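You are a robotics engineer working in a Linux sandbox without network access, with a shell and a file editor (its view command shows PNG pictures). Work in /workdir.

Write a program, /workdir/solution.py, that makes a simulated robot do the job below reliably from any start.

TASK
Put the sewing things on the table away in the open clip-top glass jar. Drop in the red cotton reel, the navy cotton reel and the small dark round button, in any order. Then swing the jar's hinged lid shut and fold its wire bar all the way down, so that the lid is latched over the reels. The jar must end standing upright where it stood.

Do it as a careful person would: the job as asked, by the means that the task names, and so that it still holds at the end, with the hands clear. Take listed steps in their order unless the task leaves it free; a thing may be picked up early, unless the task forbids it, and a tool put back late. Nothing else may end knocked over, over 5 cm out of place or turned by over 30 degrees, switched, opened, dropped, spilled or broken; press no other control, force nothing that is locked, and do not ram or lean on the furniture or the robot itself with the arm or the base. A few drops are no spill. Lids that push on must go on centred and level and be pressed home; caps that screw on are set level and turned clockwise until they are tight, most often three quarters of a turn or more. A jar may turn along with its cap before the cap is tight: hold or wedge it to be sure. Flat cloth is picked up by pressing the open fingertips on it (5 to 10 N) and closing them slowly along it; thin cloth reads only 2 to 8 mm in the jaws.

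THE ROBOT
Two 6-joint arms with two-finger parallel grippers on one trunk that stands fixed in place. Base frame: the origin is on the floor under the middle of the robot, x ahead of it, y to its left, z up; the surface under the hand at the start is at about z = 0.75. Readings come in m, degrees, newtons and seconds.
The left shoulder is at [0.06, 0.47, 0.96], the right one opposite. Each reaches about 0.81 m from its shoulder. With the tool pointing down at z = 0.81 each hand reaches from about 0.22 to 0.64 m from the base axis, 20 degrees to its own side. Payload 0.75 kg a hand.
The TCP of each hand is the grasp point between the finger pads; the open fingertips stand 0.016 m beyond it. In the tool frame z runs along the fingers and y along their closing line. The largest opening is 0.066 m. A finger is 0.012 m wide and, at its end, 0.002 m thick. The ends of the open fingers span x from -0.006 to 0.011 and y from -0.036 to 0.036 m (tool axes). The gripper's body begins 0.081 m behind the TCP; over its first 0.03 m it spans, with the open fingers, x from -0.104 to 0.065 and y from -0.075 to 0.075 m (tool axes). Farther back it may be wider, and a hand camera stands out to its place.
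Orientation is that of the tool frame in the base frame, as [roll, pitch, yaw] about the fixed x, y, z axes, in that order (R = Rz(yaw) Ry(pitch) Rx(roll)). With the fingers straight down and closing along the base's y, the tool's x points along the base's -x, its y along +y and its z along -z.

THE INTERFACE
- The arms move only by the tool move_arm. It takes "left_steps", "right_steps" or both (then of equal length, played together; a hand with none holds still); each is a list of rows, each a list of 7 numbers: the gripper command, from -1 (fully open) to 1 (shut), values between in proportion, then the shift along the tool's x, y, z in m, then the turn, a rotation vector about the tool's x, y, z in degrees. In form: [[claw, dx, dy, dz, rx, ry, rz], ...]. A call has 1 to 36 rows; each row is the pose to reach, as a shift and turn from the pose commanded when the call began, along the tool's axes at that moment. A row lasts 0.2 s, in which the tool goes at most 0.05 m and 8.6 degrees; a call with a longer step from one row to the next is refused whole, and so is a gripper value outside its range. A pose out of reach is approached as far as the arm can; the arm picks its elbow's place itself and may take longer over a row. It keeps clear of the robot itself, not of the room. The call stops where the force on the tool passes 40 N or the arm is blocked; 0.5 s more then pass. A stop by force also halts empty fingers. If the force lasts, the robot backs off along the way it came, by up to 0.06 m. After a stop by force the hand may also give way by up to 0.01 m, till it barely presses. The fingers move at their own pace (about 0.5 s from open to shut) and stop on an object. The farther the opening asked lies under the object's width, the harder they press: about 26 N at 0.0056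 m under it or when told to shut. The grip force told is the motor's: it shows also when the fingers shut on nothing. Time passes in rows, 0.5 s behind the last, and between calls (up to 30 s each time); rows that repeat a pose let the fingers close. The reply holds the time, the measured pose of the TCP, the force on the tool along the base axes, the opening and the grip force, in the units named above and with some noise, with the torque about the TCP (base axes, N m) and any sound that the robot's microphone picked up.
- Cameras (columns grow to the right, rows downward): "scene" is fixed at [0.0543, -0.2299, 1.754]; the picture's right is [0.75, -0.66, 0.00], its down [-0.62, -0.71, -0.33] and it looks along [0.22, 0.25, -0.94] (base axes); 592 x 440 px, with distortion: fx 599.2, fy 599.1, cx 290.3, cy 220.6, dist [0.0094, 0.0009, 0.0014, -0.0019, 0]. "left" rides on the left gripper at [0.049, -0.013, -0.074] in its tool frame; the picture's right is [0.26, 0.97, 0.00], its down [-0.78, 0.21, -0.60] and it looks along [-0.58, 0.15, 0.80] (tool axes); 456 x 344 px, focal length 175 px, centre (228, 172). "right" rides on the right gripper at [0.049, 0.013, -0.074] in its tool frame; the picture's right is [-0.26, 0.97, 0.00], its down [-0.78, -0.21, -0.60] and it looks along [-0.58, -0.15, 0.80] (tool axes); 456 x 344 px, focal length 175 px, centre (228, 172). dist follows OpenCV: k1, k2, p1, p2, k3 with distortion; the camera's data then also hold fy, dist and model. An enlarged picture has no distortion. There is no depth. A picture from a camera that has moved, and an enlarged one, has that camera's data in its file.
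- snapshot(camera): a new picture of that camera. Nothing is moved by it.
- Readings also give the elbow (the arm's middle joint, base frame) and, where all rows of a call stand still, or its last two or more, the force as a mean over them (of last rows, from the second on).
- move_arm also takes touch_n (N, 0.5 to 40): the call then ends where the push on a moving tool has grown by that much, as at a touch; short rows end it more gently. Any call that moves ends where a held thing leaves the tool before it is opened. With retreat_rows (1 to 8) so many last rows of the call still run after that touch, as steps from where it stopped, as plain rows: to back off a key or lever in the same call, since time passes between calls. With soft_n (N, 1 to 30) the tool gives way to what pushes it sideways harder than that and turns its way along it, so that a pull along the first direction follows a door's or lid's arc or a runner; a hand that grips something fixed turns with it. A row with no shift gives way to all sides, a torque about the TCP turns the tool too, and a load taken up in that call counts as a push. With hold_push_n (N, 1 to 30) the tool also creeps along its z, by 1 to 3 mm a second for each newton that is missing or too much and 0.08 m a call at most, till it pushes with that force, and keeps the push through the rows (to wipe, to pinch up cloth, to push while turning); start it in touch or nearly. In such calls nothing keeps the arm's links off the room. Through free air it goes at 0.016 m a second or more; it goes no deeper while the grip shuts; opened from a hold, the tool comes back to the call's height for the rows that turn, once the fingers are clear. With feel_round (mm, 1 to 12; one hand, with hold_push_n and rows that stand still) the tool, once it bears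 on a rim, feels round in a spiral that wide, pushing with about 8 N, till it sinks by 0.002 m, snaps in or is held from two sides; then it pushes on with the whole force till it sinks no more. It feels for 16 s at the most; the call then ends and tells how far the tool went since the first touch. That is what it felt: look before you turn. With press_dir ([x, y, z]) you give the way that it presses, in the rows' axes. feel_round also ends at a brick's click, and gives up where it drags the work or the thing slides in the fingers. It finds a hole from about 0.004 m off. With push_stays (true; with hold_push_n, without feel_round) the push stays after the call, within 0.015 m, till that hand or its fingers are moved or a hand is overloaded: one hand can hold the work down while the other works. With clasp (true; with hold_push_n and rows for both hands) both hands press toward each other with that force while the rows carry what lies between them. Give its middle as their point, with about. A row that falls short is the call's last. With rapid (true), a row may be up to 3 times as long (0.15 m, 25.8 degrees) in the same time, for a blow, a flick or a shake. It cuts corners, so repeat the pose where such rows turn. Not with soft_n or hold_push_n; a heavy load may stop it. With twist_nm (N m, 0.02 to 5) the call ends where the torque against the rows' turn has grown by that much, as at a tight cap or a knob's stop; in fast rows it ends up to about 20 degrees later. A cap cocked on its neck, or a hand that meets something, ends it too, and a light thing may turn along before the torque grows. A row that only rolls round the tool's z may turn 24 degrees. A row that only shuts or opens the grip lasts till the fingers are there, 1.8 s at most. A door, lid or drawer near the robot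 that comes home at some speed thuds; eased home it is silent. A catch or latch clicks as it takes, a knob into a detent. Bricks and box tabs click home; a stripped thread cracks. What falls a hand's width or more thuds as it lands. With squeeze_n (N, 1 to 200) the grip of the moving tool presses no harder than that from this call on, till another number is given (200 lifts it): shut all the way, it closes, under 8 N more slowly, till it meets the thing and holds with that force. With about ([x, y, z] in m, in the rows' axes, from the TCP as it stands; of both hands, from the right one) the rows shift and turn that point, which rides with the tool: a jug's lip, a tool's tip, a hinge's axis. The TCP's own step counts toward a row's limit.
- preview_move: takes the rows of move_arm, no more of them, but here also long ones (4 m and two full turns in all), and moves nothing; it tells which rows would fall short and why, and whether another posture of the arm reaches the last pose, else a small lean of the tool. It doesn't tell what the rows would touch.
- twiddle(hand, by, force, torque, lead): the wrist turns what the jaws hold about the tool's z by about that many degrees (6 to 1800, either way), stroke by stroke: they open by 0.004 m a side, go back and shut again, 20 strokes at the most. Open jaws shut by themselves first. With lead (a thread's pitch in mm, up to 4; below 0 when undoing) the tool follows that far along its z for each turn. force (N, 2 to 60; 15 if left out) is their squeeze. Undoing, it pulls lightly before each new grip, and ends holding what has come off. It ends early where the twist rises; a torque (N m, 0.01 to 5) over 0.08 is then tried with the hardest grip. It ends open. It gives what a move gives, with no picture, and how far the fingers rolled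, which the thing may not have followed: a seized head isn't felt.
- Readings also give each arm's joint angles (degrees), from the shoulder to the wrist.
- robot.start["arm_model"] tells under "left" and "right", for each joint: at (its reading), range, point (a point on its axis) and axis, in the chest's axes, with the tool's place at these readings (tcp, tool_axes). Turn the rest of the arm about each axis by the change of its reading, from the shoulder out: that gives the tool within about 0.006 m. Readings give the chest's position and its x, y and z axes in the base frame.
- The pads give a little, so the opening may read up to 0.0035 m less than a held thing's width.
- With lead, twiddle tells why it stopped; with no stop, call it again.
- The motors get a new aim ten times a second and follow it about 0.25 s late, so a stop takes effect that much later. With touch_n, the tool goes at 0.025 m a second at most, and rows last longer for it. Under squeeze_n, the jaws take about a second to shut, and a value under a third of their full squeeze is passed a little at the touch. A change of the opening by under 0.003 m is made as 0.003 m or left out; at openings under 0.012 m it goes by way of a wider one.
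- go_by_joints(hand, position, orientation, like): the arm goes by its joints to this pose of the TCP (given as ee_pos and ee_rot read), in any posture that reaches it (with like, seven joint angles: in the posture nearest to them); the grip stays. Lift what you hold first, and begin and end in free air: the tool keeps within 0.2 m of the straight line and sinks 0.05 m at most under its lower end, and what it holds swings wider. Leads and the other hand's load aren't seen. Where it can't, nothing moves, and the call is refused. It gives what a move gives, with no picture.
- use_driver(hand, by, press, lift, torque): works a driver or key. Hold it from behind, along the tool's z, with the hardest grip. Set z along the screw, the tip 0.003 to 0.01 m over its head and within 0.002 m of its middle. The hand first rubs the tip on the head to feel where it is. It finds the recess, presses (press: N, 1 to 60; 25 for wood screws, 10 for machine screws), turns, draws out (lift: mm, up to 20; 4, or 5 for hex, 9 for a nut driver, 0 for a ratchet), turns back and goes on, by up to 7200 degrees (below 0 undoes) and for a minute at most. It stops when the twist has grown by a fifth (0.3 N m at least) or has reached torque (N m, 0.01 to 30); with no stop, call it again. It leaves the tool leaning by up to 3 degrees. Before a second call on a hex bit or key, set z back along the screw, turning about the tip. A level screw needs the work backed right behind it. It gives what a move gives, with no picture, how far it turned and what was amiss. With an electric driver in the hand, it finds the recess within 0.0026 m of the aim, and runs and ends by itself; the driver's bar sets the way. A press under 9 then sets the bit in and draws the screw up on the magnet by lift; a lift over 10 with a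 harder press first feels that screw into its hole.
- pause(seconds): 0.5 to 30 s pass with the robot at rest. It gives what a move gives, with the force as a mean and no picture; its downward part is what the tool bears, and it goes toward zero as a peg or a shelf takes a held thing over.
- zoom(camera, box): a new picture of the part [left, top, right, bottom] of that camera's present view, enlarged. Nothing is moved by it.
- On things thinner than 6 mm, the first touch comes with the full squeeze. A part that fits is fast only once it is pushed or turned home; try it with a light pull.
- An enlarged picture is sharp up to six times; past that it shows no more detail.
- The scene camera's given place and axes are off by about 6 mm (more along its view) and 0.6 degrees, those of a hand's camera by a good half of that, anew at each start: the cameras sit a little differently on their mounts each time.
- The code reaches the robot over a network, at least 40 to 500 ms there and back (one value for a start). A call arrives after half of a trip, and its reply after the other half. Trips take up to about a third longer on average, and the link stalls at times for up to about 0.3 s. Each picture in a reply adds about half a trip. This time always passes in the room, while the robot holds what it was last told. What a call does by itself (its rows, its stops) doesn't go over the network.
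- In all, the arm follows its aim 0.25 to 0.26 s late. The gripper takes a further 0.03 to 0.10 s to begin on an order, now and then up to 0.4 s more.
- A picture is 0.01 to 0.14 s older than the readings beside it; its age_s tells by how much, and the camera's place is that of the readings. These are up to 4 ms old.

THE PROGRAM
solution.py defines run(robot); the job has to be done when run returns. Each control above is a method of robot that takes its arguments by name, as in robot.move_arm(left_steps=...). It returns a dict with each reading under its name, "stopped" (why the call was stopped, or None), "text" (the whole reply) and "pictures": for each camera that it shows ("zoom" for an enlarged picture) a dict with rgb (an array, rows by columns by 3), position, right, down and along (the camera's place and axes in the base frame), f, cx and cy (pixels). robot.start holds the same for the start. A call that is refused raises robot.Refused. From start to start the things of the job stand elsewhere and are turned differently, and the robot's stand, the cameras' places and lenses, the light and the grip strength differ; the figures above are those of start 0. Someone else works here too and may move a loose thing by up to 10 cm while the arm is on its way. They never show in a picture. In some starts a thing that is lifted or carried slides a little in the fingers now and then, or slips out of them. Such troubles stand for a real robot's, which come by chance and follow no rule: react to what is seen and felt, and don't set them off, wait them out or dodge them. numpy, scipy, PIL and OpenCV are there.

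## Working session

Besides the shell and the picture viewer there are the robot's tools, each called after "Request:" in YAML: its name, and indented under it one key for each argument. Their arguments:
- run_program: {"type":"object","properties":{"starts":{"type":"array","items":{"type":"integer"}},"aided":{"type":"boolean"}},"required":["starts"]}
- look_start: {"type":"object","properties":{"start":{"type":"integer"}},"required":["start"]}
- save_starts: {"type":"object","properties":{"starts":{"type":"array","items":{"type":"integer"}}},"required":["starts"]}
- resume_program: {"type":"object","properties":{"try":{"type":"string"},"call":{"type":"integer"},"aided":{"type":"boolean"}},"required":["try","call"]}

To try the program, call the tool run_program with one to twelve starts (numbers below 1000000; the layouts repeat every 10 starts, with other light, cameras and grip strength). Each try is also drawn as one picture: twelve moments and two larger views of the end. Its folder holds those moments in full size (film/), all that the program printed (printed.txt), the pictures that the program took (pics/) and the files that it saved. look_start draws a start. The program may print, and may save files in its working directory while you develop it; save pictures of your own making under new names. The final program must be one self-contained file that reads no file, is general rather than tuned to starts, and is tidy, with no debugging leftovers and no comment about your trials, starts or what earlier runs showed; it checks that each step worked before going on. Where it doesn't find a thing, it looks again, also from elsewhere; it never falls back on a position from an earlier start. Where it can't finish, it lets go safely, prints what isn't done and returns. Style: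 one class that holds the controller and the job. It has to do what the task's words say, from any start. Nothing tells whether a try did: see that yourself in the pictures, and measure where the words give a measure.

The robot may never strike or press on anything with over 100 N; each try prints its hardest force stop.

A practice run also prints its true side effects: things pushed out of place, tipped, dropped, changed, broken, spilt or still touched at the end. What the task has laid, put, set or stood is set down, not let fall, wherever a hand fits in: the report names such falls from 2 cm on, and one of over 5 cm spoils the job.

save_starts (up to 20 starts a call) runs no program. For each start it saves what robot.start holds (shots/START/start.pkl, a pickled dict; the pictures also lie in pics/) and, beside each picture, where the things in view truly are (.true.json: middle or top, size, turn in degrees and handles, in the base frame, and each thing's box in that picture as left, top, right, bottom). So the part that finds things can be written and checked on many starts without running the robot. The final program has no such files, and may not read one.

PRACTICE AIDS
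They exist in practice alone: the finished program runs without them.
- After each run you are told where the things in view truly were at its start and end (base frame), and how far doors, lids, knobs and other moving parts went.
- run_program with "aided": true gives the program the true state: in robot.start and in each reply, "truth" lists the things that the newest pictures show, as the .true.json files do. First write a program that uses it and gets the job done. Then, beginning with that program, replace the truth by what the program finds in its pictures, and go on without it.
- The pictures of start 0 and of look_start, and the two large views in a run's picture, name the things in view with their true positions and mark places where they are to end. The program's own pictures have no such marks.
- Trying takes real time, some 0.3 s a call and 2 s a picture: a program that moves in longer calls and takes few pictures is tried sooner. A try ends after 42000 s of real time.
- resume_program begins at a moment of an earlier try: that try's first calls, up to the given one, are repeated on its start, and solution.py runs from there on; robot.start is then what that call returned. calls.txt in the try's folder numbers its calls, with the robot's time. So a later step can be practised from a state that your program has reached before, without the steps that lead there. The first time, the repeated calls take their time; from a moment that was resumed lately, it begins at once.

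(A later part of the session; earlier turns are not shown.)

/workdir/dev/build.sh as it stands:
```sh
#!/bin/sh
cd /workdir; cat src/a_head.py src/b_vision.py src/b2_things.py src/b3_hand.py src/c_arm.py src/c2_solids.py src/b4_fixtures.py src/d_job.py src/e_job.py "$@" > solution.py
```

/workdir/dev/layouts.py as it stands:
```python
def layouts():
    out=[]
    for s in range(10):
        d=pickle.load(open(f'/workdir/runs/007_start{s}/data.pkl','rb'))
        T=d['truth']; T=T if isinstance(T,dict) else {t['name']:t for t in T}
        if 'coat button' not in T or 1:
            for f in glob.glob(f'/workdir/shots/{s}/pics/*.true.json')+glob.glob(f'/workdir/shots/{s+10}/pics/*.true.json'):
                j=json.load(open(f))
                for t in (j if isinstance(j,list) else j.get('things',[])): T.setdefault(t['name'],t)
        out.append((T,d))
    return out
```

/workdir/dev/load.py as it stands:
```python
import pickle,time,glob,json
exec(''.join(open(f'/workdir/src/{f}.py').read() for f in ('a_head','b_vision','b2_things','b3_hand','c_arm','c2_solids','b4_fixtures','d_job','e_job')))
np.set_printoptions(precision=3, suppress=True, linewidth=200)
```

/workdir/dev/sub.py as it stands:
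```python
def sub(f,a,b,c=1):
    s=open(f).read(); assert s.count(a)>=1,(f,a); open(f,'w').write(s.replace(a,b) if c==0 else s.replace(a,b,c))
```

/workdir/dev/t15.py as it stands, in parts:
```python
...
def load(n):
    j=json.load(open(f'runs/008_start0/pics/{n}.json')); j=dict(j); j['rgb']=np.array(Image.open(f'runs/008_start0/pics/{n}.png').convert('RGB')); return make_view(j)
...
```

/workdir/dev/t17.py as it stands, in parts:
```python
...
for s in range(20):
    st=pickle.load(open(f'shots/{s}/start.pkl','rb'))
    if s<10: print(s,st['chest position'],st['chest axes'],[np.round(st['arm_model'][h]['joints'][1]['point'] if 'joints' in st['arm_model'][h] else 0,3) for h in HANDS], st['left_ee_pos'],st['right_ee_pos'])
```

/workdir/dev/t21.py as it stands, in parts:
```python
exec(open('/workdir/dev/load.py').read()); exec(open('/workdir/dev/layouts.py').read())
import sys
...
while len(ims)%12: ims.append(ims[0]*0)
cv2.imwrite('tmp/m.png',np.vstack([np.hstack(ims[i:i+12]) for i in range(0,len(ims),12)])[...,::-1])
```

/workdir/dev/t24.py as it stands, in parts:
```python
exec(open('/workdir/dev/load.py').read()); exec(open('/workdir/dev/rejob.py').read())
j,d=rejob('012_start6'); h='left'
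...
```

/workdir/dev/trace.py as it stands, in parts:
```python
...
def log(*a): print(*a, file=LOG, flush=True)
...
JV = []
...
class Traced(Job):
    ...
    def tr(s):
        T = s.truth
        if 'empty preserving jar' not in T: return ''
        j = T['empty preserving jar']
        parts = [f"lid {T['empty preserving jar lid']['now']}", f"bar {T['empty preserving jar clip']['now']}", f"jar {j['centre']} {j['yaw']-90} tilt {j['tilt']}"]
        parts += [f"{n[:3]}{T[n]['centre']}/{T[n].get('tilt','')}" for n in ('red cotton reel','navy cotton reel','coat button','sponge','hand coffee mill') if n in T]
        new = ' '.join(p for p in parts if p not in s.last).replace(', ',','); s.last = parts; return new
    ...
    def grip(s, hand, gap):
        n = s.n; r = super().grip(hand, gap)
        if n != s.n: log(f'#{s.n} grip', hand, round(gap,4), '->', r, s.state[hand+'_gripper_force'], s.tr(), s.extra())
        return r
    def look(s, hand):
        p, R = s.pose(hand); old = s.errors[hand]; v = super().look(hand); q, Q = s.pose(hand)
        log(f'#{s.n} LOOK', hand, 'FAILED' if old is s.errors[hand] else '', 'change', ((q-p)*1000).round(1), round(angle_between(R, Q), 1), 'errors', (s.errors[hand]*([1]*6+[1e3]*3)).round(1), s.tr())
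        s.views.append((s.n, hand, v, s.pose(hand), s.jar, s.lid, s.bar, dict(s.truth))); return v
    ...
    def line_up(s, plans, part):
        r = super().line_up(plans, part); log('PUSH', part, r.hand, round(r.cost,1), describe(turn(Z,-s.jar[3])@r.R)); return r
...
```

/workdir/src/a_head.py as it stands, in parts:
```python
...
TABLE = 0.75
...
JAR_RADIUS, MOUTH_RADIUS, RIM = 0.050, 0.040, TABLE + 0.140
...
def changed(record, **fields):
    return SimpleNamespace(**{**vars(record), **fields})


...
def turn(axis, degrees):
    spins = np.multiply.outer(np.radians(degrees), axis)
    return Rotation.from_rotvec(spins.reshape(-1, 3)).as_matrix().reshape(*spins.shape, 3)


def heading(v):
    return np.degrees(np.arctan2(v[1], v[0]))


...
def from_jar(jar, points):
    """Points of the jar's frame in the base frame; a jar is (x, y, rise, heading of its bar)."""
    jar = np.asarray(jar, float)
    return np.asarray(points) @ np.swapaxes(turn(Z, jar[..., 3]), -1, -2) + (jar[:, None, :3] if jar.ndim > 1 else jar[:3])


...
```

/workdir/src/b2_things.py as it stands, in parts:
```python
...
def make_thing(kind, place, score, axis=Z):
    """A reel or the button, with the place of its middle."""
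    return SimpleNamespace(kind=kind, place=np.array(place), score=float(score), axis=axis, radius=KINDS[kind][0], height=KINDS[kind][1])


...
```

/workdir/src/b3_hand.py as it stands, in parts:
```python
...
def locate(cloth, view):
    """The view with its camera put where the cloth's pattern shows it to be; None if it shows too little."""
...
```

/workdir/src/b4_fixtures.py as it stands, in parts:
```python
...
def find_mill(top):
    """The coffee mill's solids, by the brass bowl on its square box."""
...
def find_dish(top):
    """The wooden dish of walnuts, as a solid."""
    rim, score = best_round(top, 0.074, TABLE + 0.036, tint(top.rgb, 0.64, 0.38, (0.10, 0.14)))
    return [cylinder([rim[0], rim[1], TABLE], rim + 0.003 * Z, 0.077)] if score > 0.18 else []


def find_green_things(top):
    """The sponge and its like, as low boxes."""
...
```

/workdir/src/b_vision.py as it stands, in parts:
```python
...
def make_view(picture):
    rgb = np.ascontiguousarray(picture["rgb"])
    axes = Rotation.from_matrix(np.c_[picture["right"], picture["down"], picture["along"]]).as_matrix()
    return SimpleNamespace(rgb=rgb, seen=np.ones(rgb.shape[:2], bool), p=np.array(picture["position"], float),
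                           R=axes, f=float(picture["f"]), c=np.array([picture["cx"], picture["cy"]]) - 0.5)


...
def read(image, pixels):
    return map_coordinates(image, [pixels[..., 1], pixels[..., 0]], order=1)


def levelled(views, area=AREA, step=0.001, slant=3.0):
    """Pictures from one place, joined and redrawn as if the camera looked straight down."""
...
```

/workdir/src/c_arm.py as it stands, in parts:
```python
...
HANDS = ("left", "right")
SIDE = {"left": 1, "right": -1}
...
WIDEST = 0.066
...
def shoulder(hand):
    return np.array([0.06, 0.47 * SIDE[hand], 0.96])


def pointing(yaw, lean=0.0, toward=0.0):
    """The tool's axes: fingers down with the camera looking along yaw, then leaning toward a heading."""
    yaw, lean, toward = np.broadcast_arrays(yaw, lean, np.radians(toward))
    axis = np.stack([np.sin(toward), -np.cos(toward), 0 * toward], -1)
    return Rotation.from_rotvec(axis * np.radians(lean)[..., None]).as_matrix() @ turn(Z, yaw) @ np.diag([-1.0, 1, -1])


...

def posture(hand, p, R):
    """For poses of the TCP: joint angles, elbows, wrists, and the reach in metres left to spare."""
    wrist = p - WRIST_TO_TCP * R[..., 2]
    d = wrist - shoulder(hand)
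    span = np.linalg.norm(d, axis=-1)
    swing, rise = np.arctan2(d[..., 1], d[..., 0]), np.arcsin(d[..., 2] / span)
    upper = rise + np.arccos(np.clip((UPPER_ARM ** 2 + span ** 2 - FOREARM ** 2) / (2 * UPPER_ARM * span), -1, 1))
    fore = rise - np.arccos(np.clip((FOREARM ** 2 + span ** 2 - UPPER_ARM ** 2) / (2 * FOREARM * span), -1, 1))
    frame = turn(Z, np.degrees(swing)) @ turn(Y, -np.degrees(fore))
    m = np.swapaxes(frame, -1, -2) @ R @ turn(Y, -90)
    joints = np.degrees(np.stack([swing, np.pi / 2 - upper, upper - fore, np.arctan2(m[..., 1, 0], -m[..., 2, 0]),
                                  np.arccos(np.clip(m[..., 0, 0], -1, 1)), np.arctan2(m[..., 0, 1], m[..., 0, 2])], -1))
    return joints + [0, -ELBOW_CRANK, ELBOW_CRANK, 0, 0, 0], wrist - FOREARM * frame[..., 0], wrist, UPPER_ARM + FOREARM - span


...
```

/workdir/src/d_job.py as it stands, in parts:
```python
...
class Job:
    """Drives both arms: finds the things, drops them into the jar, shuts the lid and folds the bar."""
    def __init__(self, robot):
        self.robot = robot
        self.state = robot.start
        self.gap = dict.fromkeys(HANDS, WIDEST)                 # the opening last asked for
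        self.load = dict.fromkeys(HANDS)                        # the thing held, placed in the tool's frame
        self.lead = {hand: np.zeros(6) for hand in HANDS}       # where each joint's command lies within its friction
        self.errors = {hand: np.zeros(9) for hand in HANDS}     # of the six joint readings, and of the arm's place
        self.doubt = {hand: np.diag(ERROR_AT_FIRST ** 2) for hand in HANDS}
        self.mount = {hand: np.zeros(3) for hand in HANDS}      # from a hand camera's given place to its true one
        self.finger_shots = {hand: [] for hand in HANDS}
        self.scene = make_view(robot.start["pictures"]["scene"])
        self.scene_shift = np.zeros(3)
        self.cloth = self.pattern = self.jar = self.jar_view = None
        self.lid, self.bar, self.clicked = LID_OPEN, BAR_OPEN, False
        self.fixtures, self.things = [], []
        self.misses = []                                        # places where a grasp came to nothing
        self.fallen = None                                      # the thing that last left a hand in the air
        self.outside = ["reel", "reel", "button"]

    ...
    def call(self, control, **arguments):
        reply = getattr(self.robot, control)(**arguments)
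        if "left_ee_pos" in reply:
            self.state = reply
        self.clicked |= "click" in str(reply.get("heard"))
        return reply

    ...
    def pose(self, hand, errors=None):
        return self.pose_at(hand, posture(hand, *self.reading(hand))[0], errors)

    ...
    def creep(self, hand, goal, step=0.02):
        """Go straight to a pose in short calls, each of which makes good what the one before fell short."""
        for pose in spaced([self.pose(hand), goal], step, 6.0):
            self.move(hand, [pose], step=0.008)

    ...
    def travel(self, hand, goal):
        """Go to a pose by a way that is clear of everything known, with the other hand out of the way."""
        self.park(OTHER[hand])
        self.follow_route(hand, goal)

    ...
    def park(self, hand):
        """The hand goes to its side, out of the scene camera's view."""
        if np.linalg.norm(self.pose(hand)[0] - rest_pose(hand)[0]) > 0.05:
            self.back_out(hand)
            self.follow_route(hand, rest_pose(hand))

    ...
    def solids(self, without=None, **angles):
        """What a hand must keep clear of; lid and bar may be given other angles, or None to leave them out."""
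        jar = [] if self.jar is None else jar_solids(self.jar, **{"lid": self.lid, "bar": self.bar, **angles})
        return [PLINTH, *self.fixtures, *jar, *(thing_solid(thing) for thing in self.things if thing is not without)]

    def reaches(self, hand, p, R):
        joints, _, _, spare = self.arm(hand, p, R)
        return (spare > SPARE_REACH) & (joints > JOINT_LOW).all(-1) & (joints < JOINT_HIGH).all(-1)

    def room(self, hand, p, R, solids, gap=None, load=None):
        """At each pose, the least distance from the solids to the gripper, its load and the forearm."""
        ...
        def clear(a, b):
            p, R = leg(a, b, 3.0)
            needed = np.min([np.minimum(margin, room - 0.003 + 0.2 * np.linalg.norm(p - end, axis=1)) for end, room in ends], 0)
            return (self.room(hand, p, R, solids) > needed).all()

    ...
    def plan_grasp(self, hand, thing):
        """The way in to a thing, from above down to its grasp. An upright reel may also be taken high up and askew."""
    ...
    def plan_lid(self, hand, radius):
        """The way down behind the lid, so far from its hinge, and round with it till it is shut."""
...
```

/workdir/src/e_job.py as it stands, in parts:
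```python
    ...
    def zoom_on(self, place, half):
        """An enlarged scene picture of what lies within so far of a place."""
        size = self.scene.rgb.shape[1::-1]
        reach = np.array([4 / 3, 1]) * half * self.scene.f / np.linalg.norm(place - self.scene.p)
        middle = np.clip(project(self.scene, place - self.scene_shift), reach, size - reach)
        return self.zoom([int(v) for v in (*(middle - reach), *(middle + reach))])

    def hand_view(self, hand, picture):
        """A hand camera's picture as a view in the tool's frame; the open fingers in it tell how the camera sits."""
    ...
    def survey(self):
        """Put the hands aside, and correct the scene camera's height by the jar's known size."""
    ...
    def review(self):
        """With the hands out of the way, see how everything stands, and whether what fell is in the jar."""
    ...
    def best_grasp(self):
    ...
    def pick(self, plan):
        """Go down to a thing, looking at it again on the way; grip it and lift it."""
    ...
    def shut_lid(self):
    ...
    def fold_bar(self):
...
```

View /workdir/runs/014_start27/film.png

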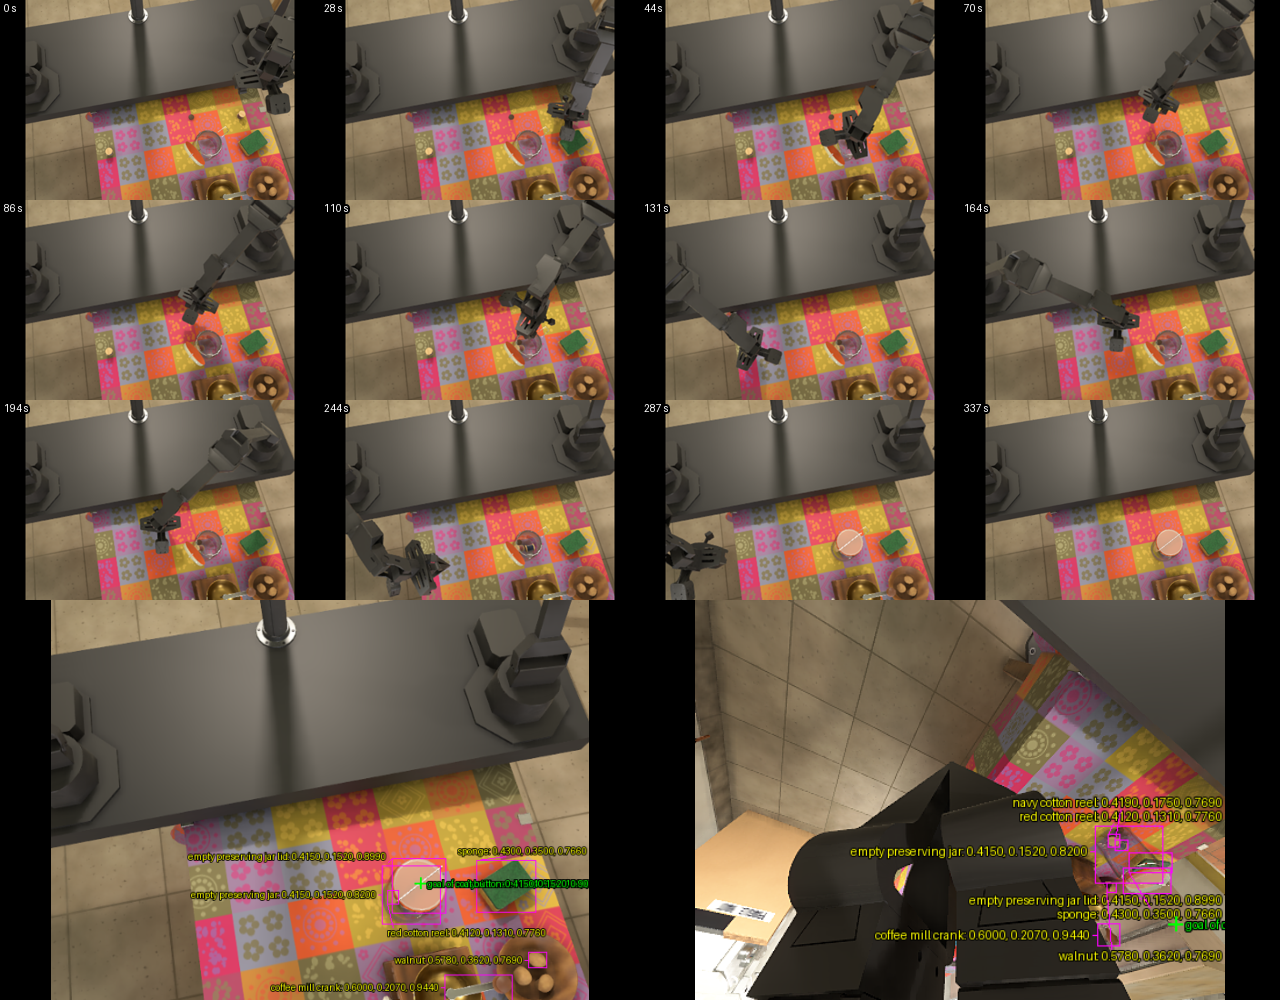

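```bash
cd /workdir; cat > dev/t25.py <<'E'
exec(open('/workdir/dev/load.py').read()); exec(open('/workdir/dev/layouts.py').read())
ims=[]
_br=best_round; last=[]
def best_round(*a):
    r=_br(*a); last.append(r); return r
for s,(T,d) in enumerate(layouts()):
    st=pickle.load(open(f'shots/{s}/start.pkl','rb')); j=Job(SimpleNamespace(start=st))
    cloth=levelled([make_view(t) for t in d['tiles']]); m=np.array(T['hand coffee mill']['centre'])
    def rep(top):
        last.clear(); find_mill(top); find_dish(top); g=find_green_things(top)
        return f"mill {last[0][1]:.2f} {((last[0][0]-m)[:2]*1e3).round()} dish {last[1][1]:.2f} {((last[1][0]-m-[0,.2,0])[:2]*1e3).round()} green {[(((b.centre-m-[-.17,.2,0])[:2]*1e3).round(),(b.half[:2]*1e3).round()) for b in g if b.centre[0]<m[0]]}".replace('array','')
    print(s,'cam',cloth.p,'start',st['left_ee_pos'],st['left_ee_rot'][2],st['right_ee_pos']); print('   scene',rep(cloth))
    for h in HANDS[:1]:
        shot=j.hand_view(h,st['pictures'][h]); p,R=j.pose(h); v=changed(shot,p=p+R@shot.p,R=R@shot.R); l=locate(cloth,v)
        top=levelled([l or v]); print('   ',h,l is not None,rep(top)); ims.append(cv2.resize(top.rgb[::-1,::-1],None,fx=.3,fy=.3,interpolation=cv2.INTER_AREA))
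cv2.imwrite('tmp/m.png',np.vstack([np.hstack(ims[:5]),np.hstack(ims[5:])])[...,::-1])
E
python3 dev/t25.py
```

```text
0 cam [ 0.054 -0.23   1.754] start [0.2773, 0.0862, 1.0984] 180.0 [0.3357, -0.2502, 1.1001]
   scene mill 0.44 [ 6. -5.] dish 0.53 [ 6. -6.] green [(([ 6., -7.]), ([51., 37.]))]
    left True mill 0.17 [ 1. -4.] dish 0.29 [ 5. -6.] green [(([  9., -15.]), ([41., 36.]))]
1 cam [ 0.389 -0.127  1.727] start [0.2774, 0.0854, 1.0753] -180.0 [0.2656, -0.1169, 1.0761]
   scene mill 0.48 [0. 4.] dish 0.46 [1. 4.] green [(([3., 2.]), ([51., 36.]))]
    left True mill 0.12 [-139.  132.] dish 0.37 [-1.  3.] green [(([  8., -20.]), ([26., 34.]))]
2 cam [ 0.267 -0.127  1.754] start [0.2765, 0.0882, 1.0755] 180.0 [0.3024, -0.1844, 1.077]
   scene mill 0.44 [-7.  7.] dish 0.25 [-7.  9.] green [(([-7.,  8.]), ([51., 36.]))]
    left True mill 0.12 [-13.   8.] dish 0.27 [-8.  9.] green [(([-9.,  8.]), ([50., 36.]))]
3 cam [0.487 0.198 1.771] start [0.2617, 0.1258, 1.076] 179.9 [0.3084, -0.1741, 1.1283]
   scene mill 0.30 [-10.  -1.] dish 0.10 [  -1. -214.] green []
    left True mill 0.10 [-169.  141.] dish 0.30 [-12.  -4.] green [(([-10.,  -3.]), ([48., 34.]))]
4 cam [ 0.003 -0.186  2.118] start [0.2796, 0.0769, 1.0759] 179.9 [0.2584, -0.132, 1.128]
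   scene mill 0.45 [6. 4.] dish 0.41 [11.  6.] green [(([10.,  7.]), ([51., 37.]))]
    left True mill 0.13 [1. 5.] dish 0.12 [9. 4.] green [(([-20.,  24.]), ([26., 16.]))]
5 cam [ 0.59  -0.07   2.073] start [0.3296, 0.2582, 1.1095] 179.9 [0.2839, -0.0588, 1.0752]
   scene mill 0.39 [ 9. -6.] dish 0.50 [10. -8.] green [(([ 13., -10.]), ([50., 35.]))]
    left True mill 0.11 [-85. 176.] dish 0.26 [ 7. -9.] green [(([12., -9.]), ([47., 34.]))]
6 cam [0.06  0.103 1.907] start [0.3989, 0.4228, 1.1121] 179.9 [0.396, -0.4702, 1.037]
   scene mill 0.40 [ 5. -4.] dish 0.48 [ 6. -4.] green [(([ 5., -4.]), ([50., 36.]))]
    left True mill 0.07 [-68. 212.] dish 0.10 [ 6. -3.] green [(([ 5., -3.]), ([50., 35.]))]
7 cam [ 0.462 -0.082  1.868] start [0.3093, 0.3236, 1.1567] -180.0 [0.3956, -0.4701, 1.0366]
   scene mill 0.27 [1. 2.] dish 0.37 [3. 2.] green [(([4., 2.]), ([51., 36.]))]
    left True mill 0.20 [-86. 192.] dish 0.29 [2. 2.] green [(([2., 4.]), ([49., 36.]))]
8 cam [0.294 0.178 2.099] start [0.269, 0.1102, 1.0763] 179.9 [0.278, -0.0818, 1.0755]
   scene mill 0.43 [2. 7.] dish 0.33 [1. 7.] green [(([-0.,  7.]), ([51., 36.]))]
    left True mill 0.07 [-4.  8.] dish 0.15 [-2.  7.] green [(([-28.,  20.]), ([21., 36.]))]
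9 cam [ 0.408 -0.114  2.091] start [0.2737, 0.096, 1.0757] 179.9 [0.3031, -0.1837, 1.1131]
   scene mill 0.44 [11. -3.] dish 0.47 [13. -1.] green [(([11., -2.]), ([51., 36.]))]
    left True mill 0.09 [-129.  126.] dish 0.19 [ 8. -3.] green [(([ 17., -26.]), ([27., 36.]))]
```

View /workdir/tmp/m.png

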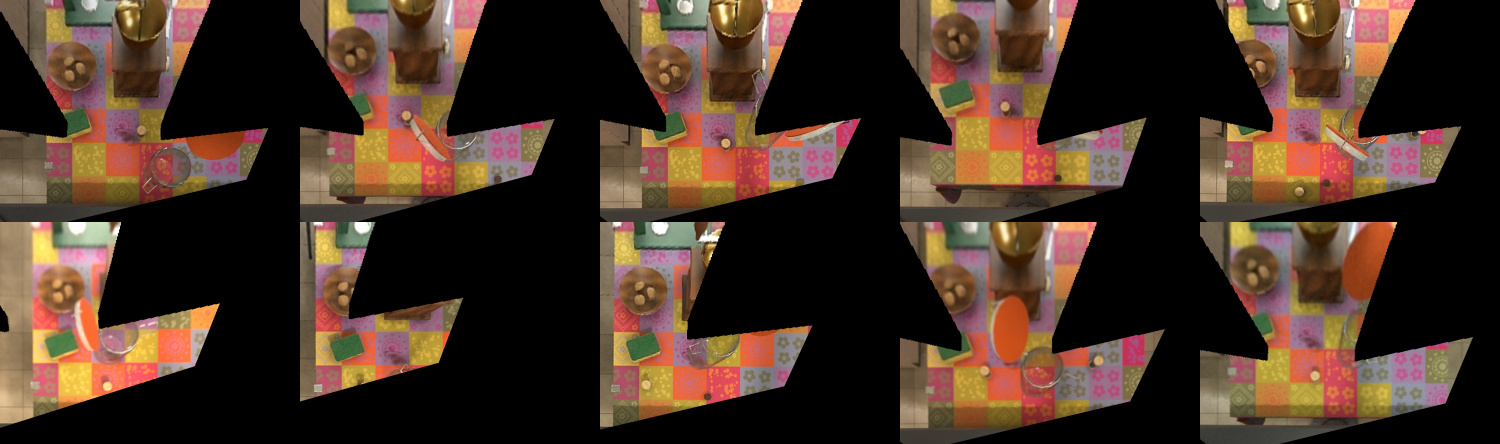

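```bash
cd /workdir
python3 - <<'E'
exec(open('/workdir/dev/sub.py').read())
sub('src/c_arm.py','''def posture(hand, p, R):''','''def overview_pose(hand):
    """High above everything, with a free view of the table's far half."""
    return np.array([0.50, 0.20 * SIDE[hand], 1.13]), pointing(-30 * SIDE[hand], 30, -30 * SIDE[hand])


def posture(hand, p, R):''')
E
cat > dev/e5.py <<'E'


class Experiment(Traced):
    def shot(s, tag):
        for h in HANDS: s.park(h)
        v = s.zoom_on(from_jar(s.jar, RIM * Z), 0.115); log('SHOT', tag, s.tr()); JV.append((v, s.jar, (tag,), None, dict(s.truth)))
    def run(s):
        rng = np.random.default_rng(int(abs(s.state['left_ee_pos'][0]) * 1e4))
        for h in HANDS: s.hand_view(h, s.state["pictures"][h])
        s.survey(); s.review()
        for h in HANDS:
            s.travel(h, overview_pose(h)); s.look(h)
        done = 0
        for _ in range(5):
            try:
                s.review(); s.things = [t for t in s.things if t.kind == 'reel']
                plan = s.best_grasp()
                if plan is None or done == 2: break
                s.pick(plan); h = plan.hand
                for _ in range(200):
                    p = np.array([rng.uniform(.28, .5), rng.uniform(-.2, .3), TABLE + .06]); R = pointing(rng.uniform(0, 360), 45, heading(p - shoulder(h)))
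                    if s.reaches(h, p, R) and s.room(h, p, R, s.solids()) > .04: break
                s.travel(h, (p, R)); s.grip(h, WIDEST); s.load[h] = None; done += 1
                s.creep(h, (p + .04 * Z, R)); s.look(h)
                name = min(('red cotton reel', 'navy cotton reel'), key=lambda n: np.linalg.norm(s.truth[n]['centre'] - p))
                at = np.array(s.truth[name]['centre']); s.things = [make_thing('reel', at, 1)]
                for k in range(2):
                    g = s.plan_grasp(h, s.things[0])
                    if g:
                        R = turn(Z, 70 * k) @ g.R; q = at + (0.09, 0.05)[k] * -R[:, 2]
                        if s.reaches(h, q, R) and s.room(h, q, R, s.solids()) > .015:
                            s.grip(h, .048); s.travel(h, (q, R)); s.look(h)
            except RuntimeError as e: log('!!!!!', e)
        s.review()
        try:
            for stop in (rng.uniform(55, 100), rng.uniform(20, 50), rng.uniform(3, 14)):
                if s.lid < stop + 3: continue
                plan = s.line_up((s.plan_lid(h, r) for h, r in product(HANDS, (0.075, 0.088))), "lid")
                n = len(plan.places) - 2; angles = np.linspace(s.lid, 0, n)
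                for a in [*angles[angles > stop], stop]:
                    s.creep(plan.hand, (np.array([np.interp(-a, -angles, c) for c in plan.places[2:].T]), plan.R))
                s.lid = max(float(s.truth['empty preserving jar lid']['now']), 0.); s.shot('lid')
            if s.lid > 0.5: s.shut_lid()
            s.lid = 0.; s.shot('shut')
            for stop in (rng.uniform(65, 95), 42):
                plan = s.line_up(map(s.plan_bar, HANDS), "bar")
                n = len(plan.places) - 2; angles = np.linspace(s.bar, 0, n)
                for a in [*angles[angles > stop], stop]:
                    s.creep(plan.hand, (np.array([np.interp(-a, -angles, c) for c in plan.places[2:].T]), plan.R), step=.008)
                s.bar = float(s.truth['empty preserving jar clip']['now']); s.shot('bar')
            s.fold_bar(); s.shot('latched')
        except RuntimeError as e: log('!!!!!', e)
E
dev/build.sh dev/trace.py dev/e5.py
```

```text
(no output)
```

Request:
run_program:
  starts: [33,37]
  aided: true

```text
start 33: the program ran to its end; ended at 100 s after 82 calls; force stops 0; side effects: red cotton reel is still touched; navy cotton reel is still touched; picture: runs/015_start33/film.png
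truly, at the start (base frame, m): red cotton reel middle [0.488, 0.147, 0.767], turned -35.0 degrees; empty preserving jar middle [0.41, -0.008, 0.82], turned 76.0 degrees; navy cotton reel middle [0.586, -0.204, 0.767], turned -148.0 degrees; coat button middle [0.272, -0.028, 0.752], turned 87.0 degrees; empty preserving jar lid middle [0.334, 0.011, 0.932], turned to 115.0 degrees (shut 0.0, open 115.0); empty preserving jar clip middle [0.479, -0.025, 0.888], turned to 110.0 degrees (shut 0.0, open 110.0)
truly, at the end (base frame, m): red cotton reel middle [0.288, 0.45, 1.088], turned -34.0 degrees; empty preserving jar middle [0.41, -0.008, 0.82], turned 76.0 degrees; navy cotton reel middle [0.289, -0.452, 1.094], turned 93.0 degrees; coat button middle [0.272, -0.028, 0.752], turned 87.0 degrees; empty preserving jar lid middle [0.334, 0.011, 0.932], turned to 115.0 degrees (shut 0.0, open 115.0); empty preserving jar clip middle [0.479, -0.025, 0.888], turned to 110.0 degrees (shut 0.0, open 110.0); sponge middle [0.53, 0.3, 0.766]
truly, parts that move: empty preserving jar lid turns from 0 (shut) to 115 (open) degrees: 115 at the start, 115 to 115 on the way, 115 at the end; empty preserving jar clip turns from 0 (shut) to 110 (open) degrees: 110 at the start, 110 to 110 on the way, 110 at the end; coffee mill crank turns from 0 (shut) to 360 (open) degrees: -0 at the start, -0 to -0 on the way, -0 at the end; nutcracker lever turns from 0 (shut) to 85 (open) degrees: 85 at the start, 85 to 85 on the way, 85 at the end

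start 37: the program ran to its end; ended at 119 s after 101 calls; force stops 0; side effects: navy cotton reel is still touched; picture: runs/015_start37/film.png
truly, at the start (base frame, m): red cotton reel middle [0.31, 0.339, 0.767], turned 39.0 degrees; empty preserving jar middle [0.415, 0.153, 0.82], turned -154.0 degrees; navy cotton reel middle [0.355, -0.216, 0.767], turned 8.0 degrees; coat button middle [0.275, 0.137, 0.752], turned 100.0 degrees; empty preserving jar lid middle [0.449, 0.082, 0.932], turned to 115.0 degrees (shut 0.0, open 115.0); empty preserving jar clip middle [0.384, 0.217, 0.888], turned to 110.0 degrees (shut 0.0, open 110.0); coffee mill crank middle [0.6, 0.207, 0.944], turned to -0.0 degrees (shut 0.0, open 360.0); sponge middle [0.43, 0.35, 0.766]
truly, at the end (base frame, m): red cotton reel middle [0.403, -0.109, 0.764], turned 35.0 degrees; empty preserving jar middle [0.415, 0.153, 0.82], turned -154.0 degrees; navy cotton reel middle [0.294, -0.462, 1.088], turned -47.0 degrees; coat button middle [0.275, 0.137, 0.752], turned 100.0 degrees; empty preserving jar lid middle [0.449, 0.082, 0.932], turned to 115.0 degrees (shut 0.0, open 115.0); empty preserving jar clip middle [0.384, 0.217, 0.888], turned to 110.0 degrees (shut 0.0, open 110.0); sponge middle [0.43, 0.35, 0.766]; coffee mill crank middle [0.6, 0.207, 0.944], turned to -0.0 degrees (shut 0.0, open 360.0); walnut middle [0.578, 0.362, 0.769], turned -120.0 degrees
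truly, parts that move: empty preserving jar lid turns from 0 (shut) to 115 (open) degrees: 115 at the start, 115 to 115 on the way, 115 at the end; empty preserving jar clip turns from 0 (shut) to 110 (open) degrees: 110 at the start, 110 to 110 on the way, 110 at the end; coffee mill crank turns from 0 (shut) to 360 (open) degrees: -0 at the start, -0 to -0 on the way, -0 at the end; nutcracker lever turns from 0 (shut) to 85 (open) degrees: 85 at the start, 85 to 85 on the way, 85 at the end
```

```bash
cd /workdir && wc -l src/* && ls runs | tail -20
```

```text
   69 src/a_head.py
   48 src/b2_things.py
   93 src/b3_hand.py
   50 src/b4_fixtures.py
  178 src/b_vision.py
   97 src/c2_solids.py
   87 src/c_arm.py
  309 src/d_job.py
  325 src/e_job.py
 1256 total
009_start0
010_start0
010_start1
010_start2
010_start9
011_start2
011_start6
012_start6
013_start2
013_start3
013_start6
014_start20
014_start21
014_start24
014_start25
014_start27
014_start28
014_start29
015_start33
015_start37
```

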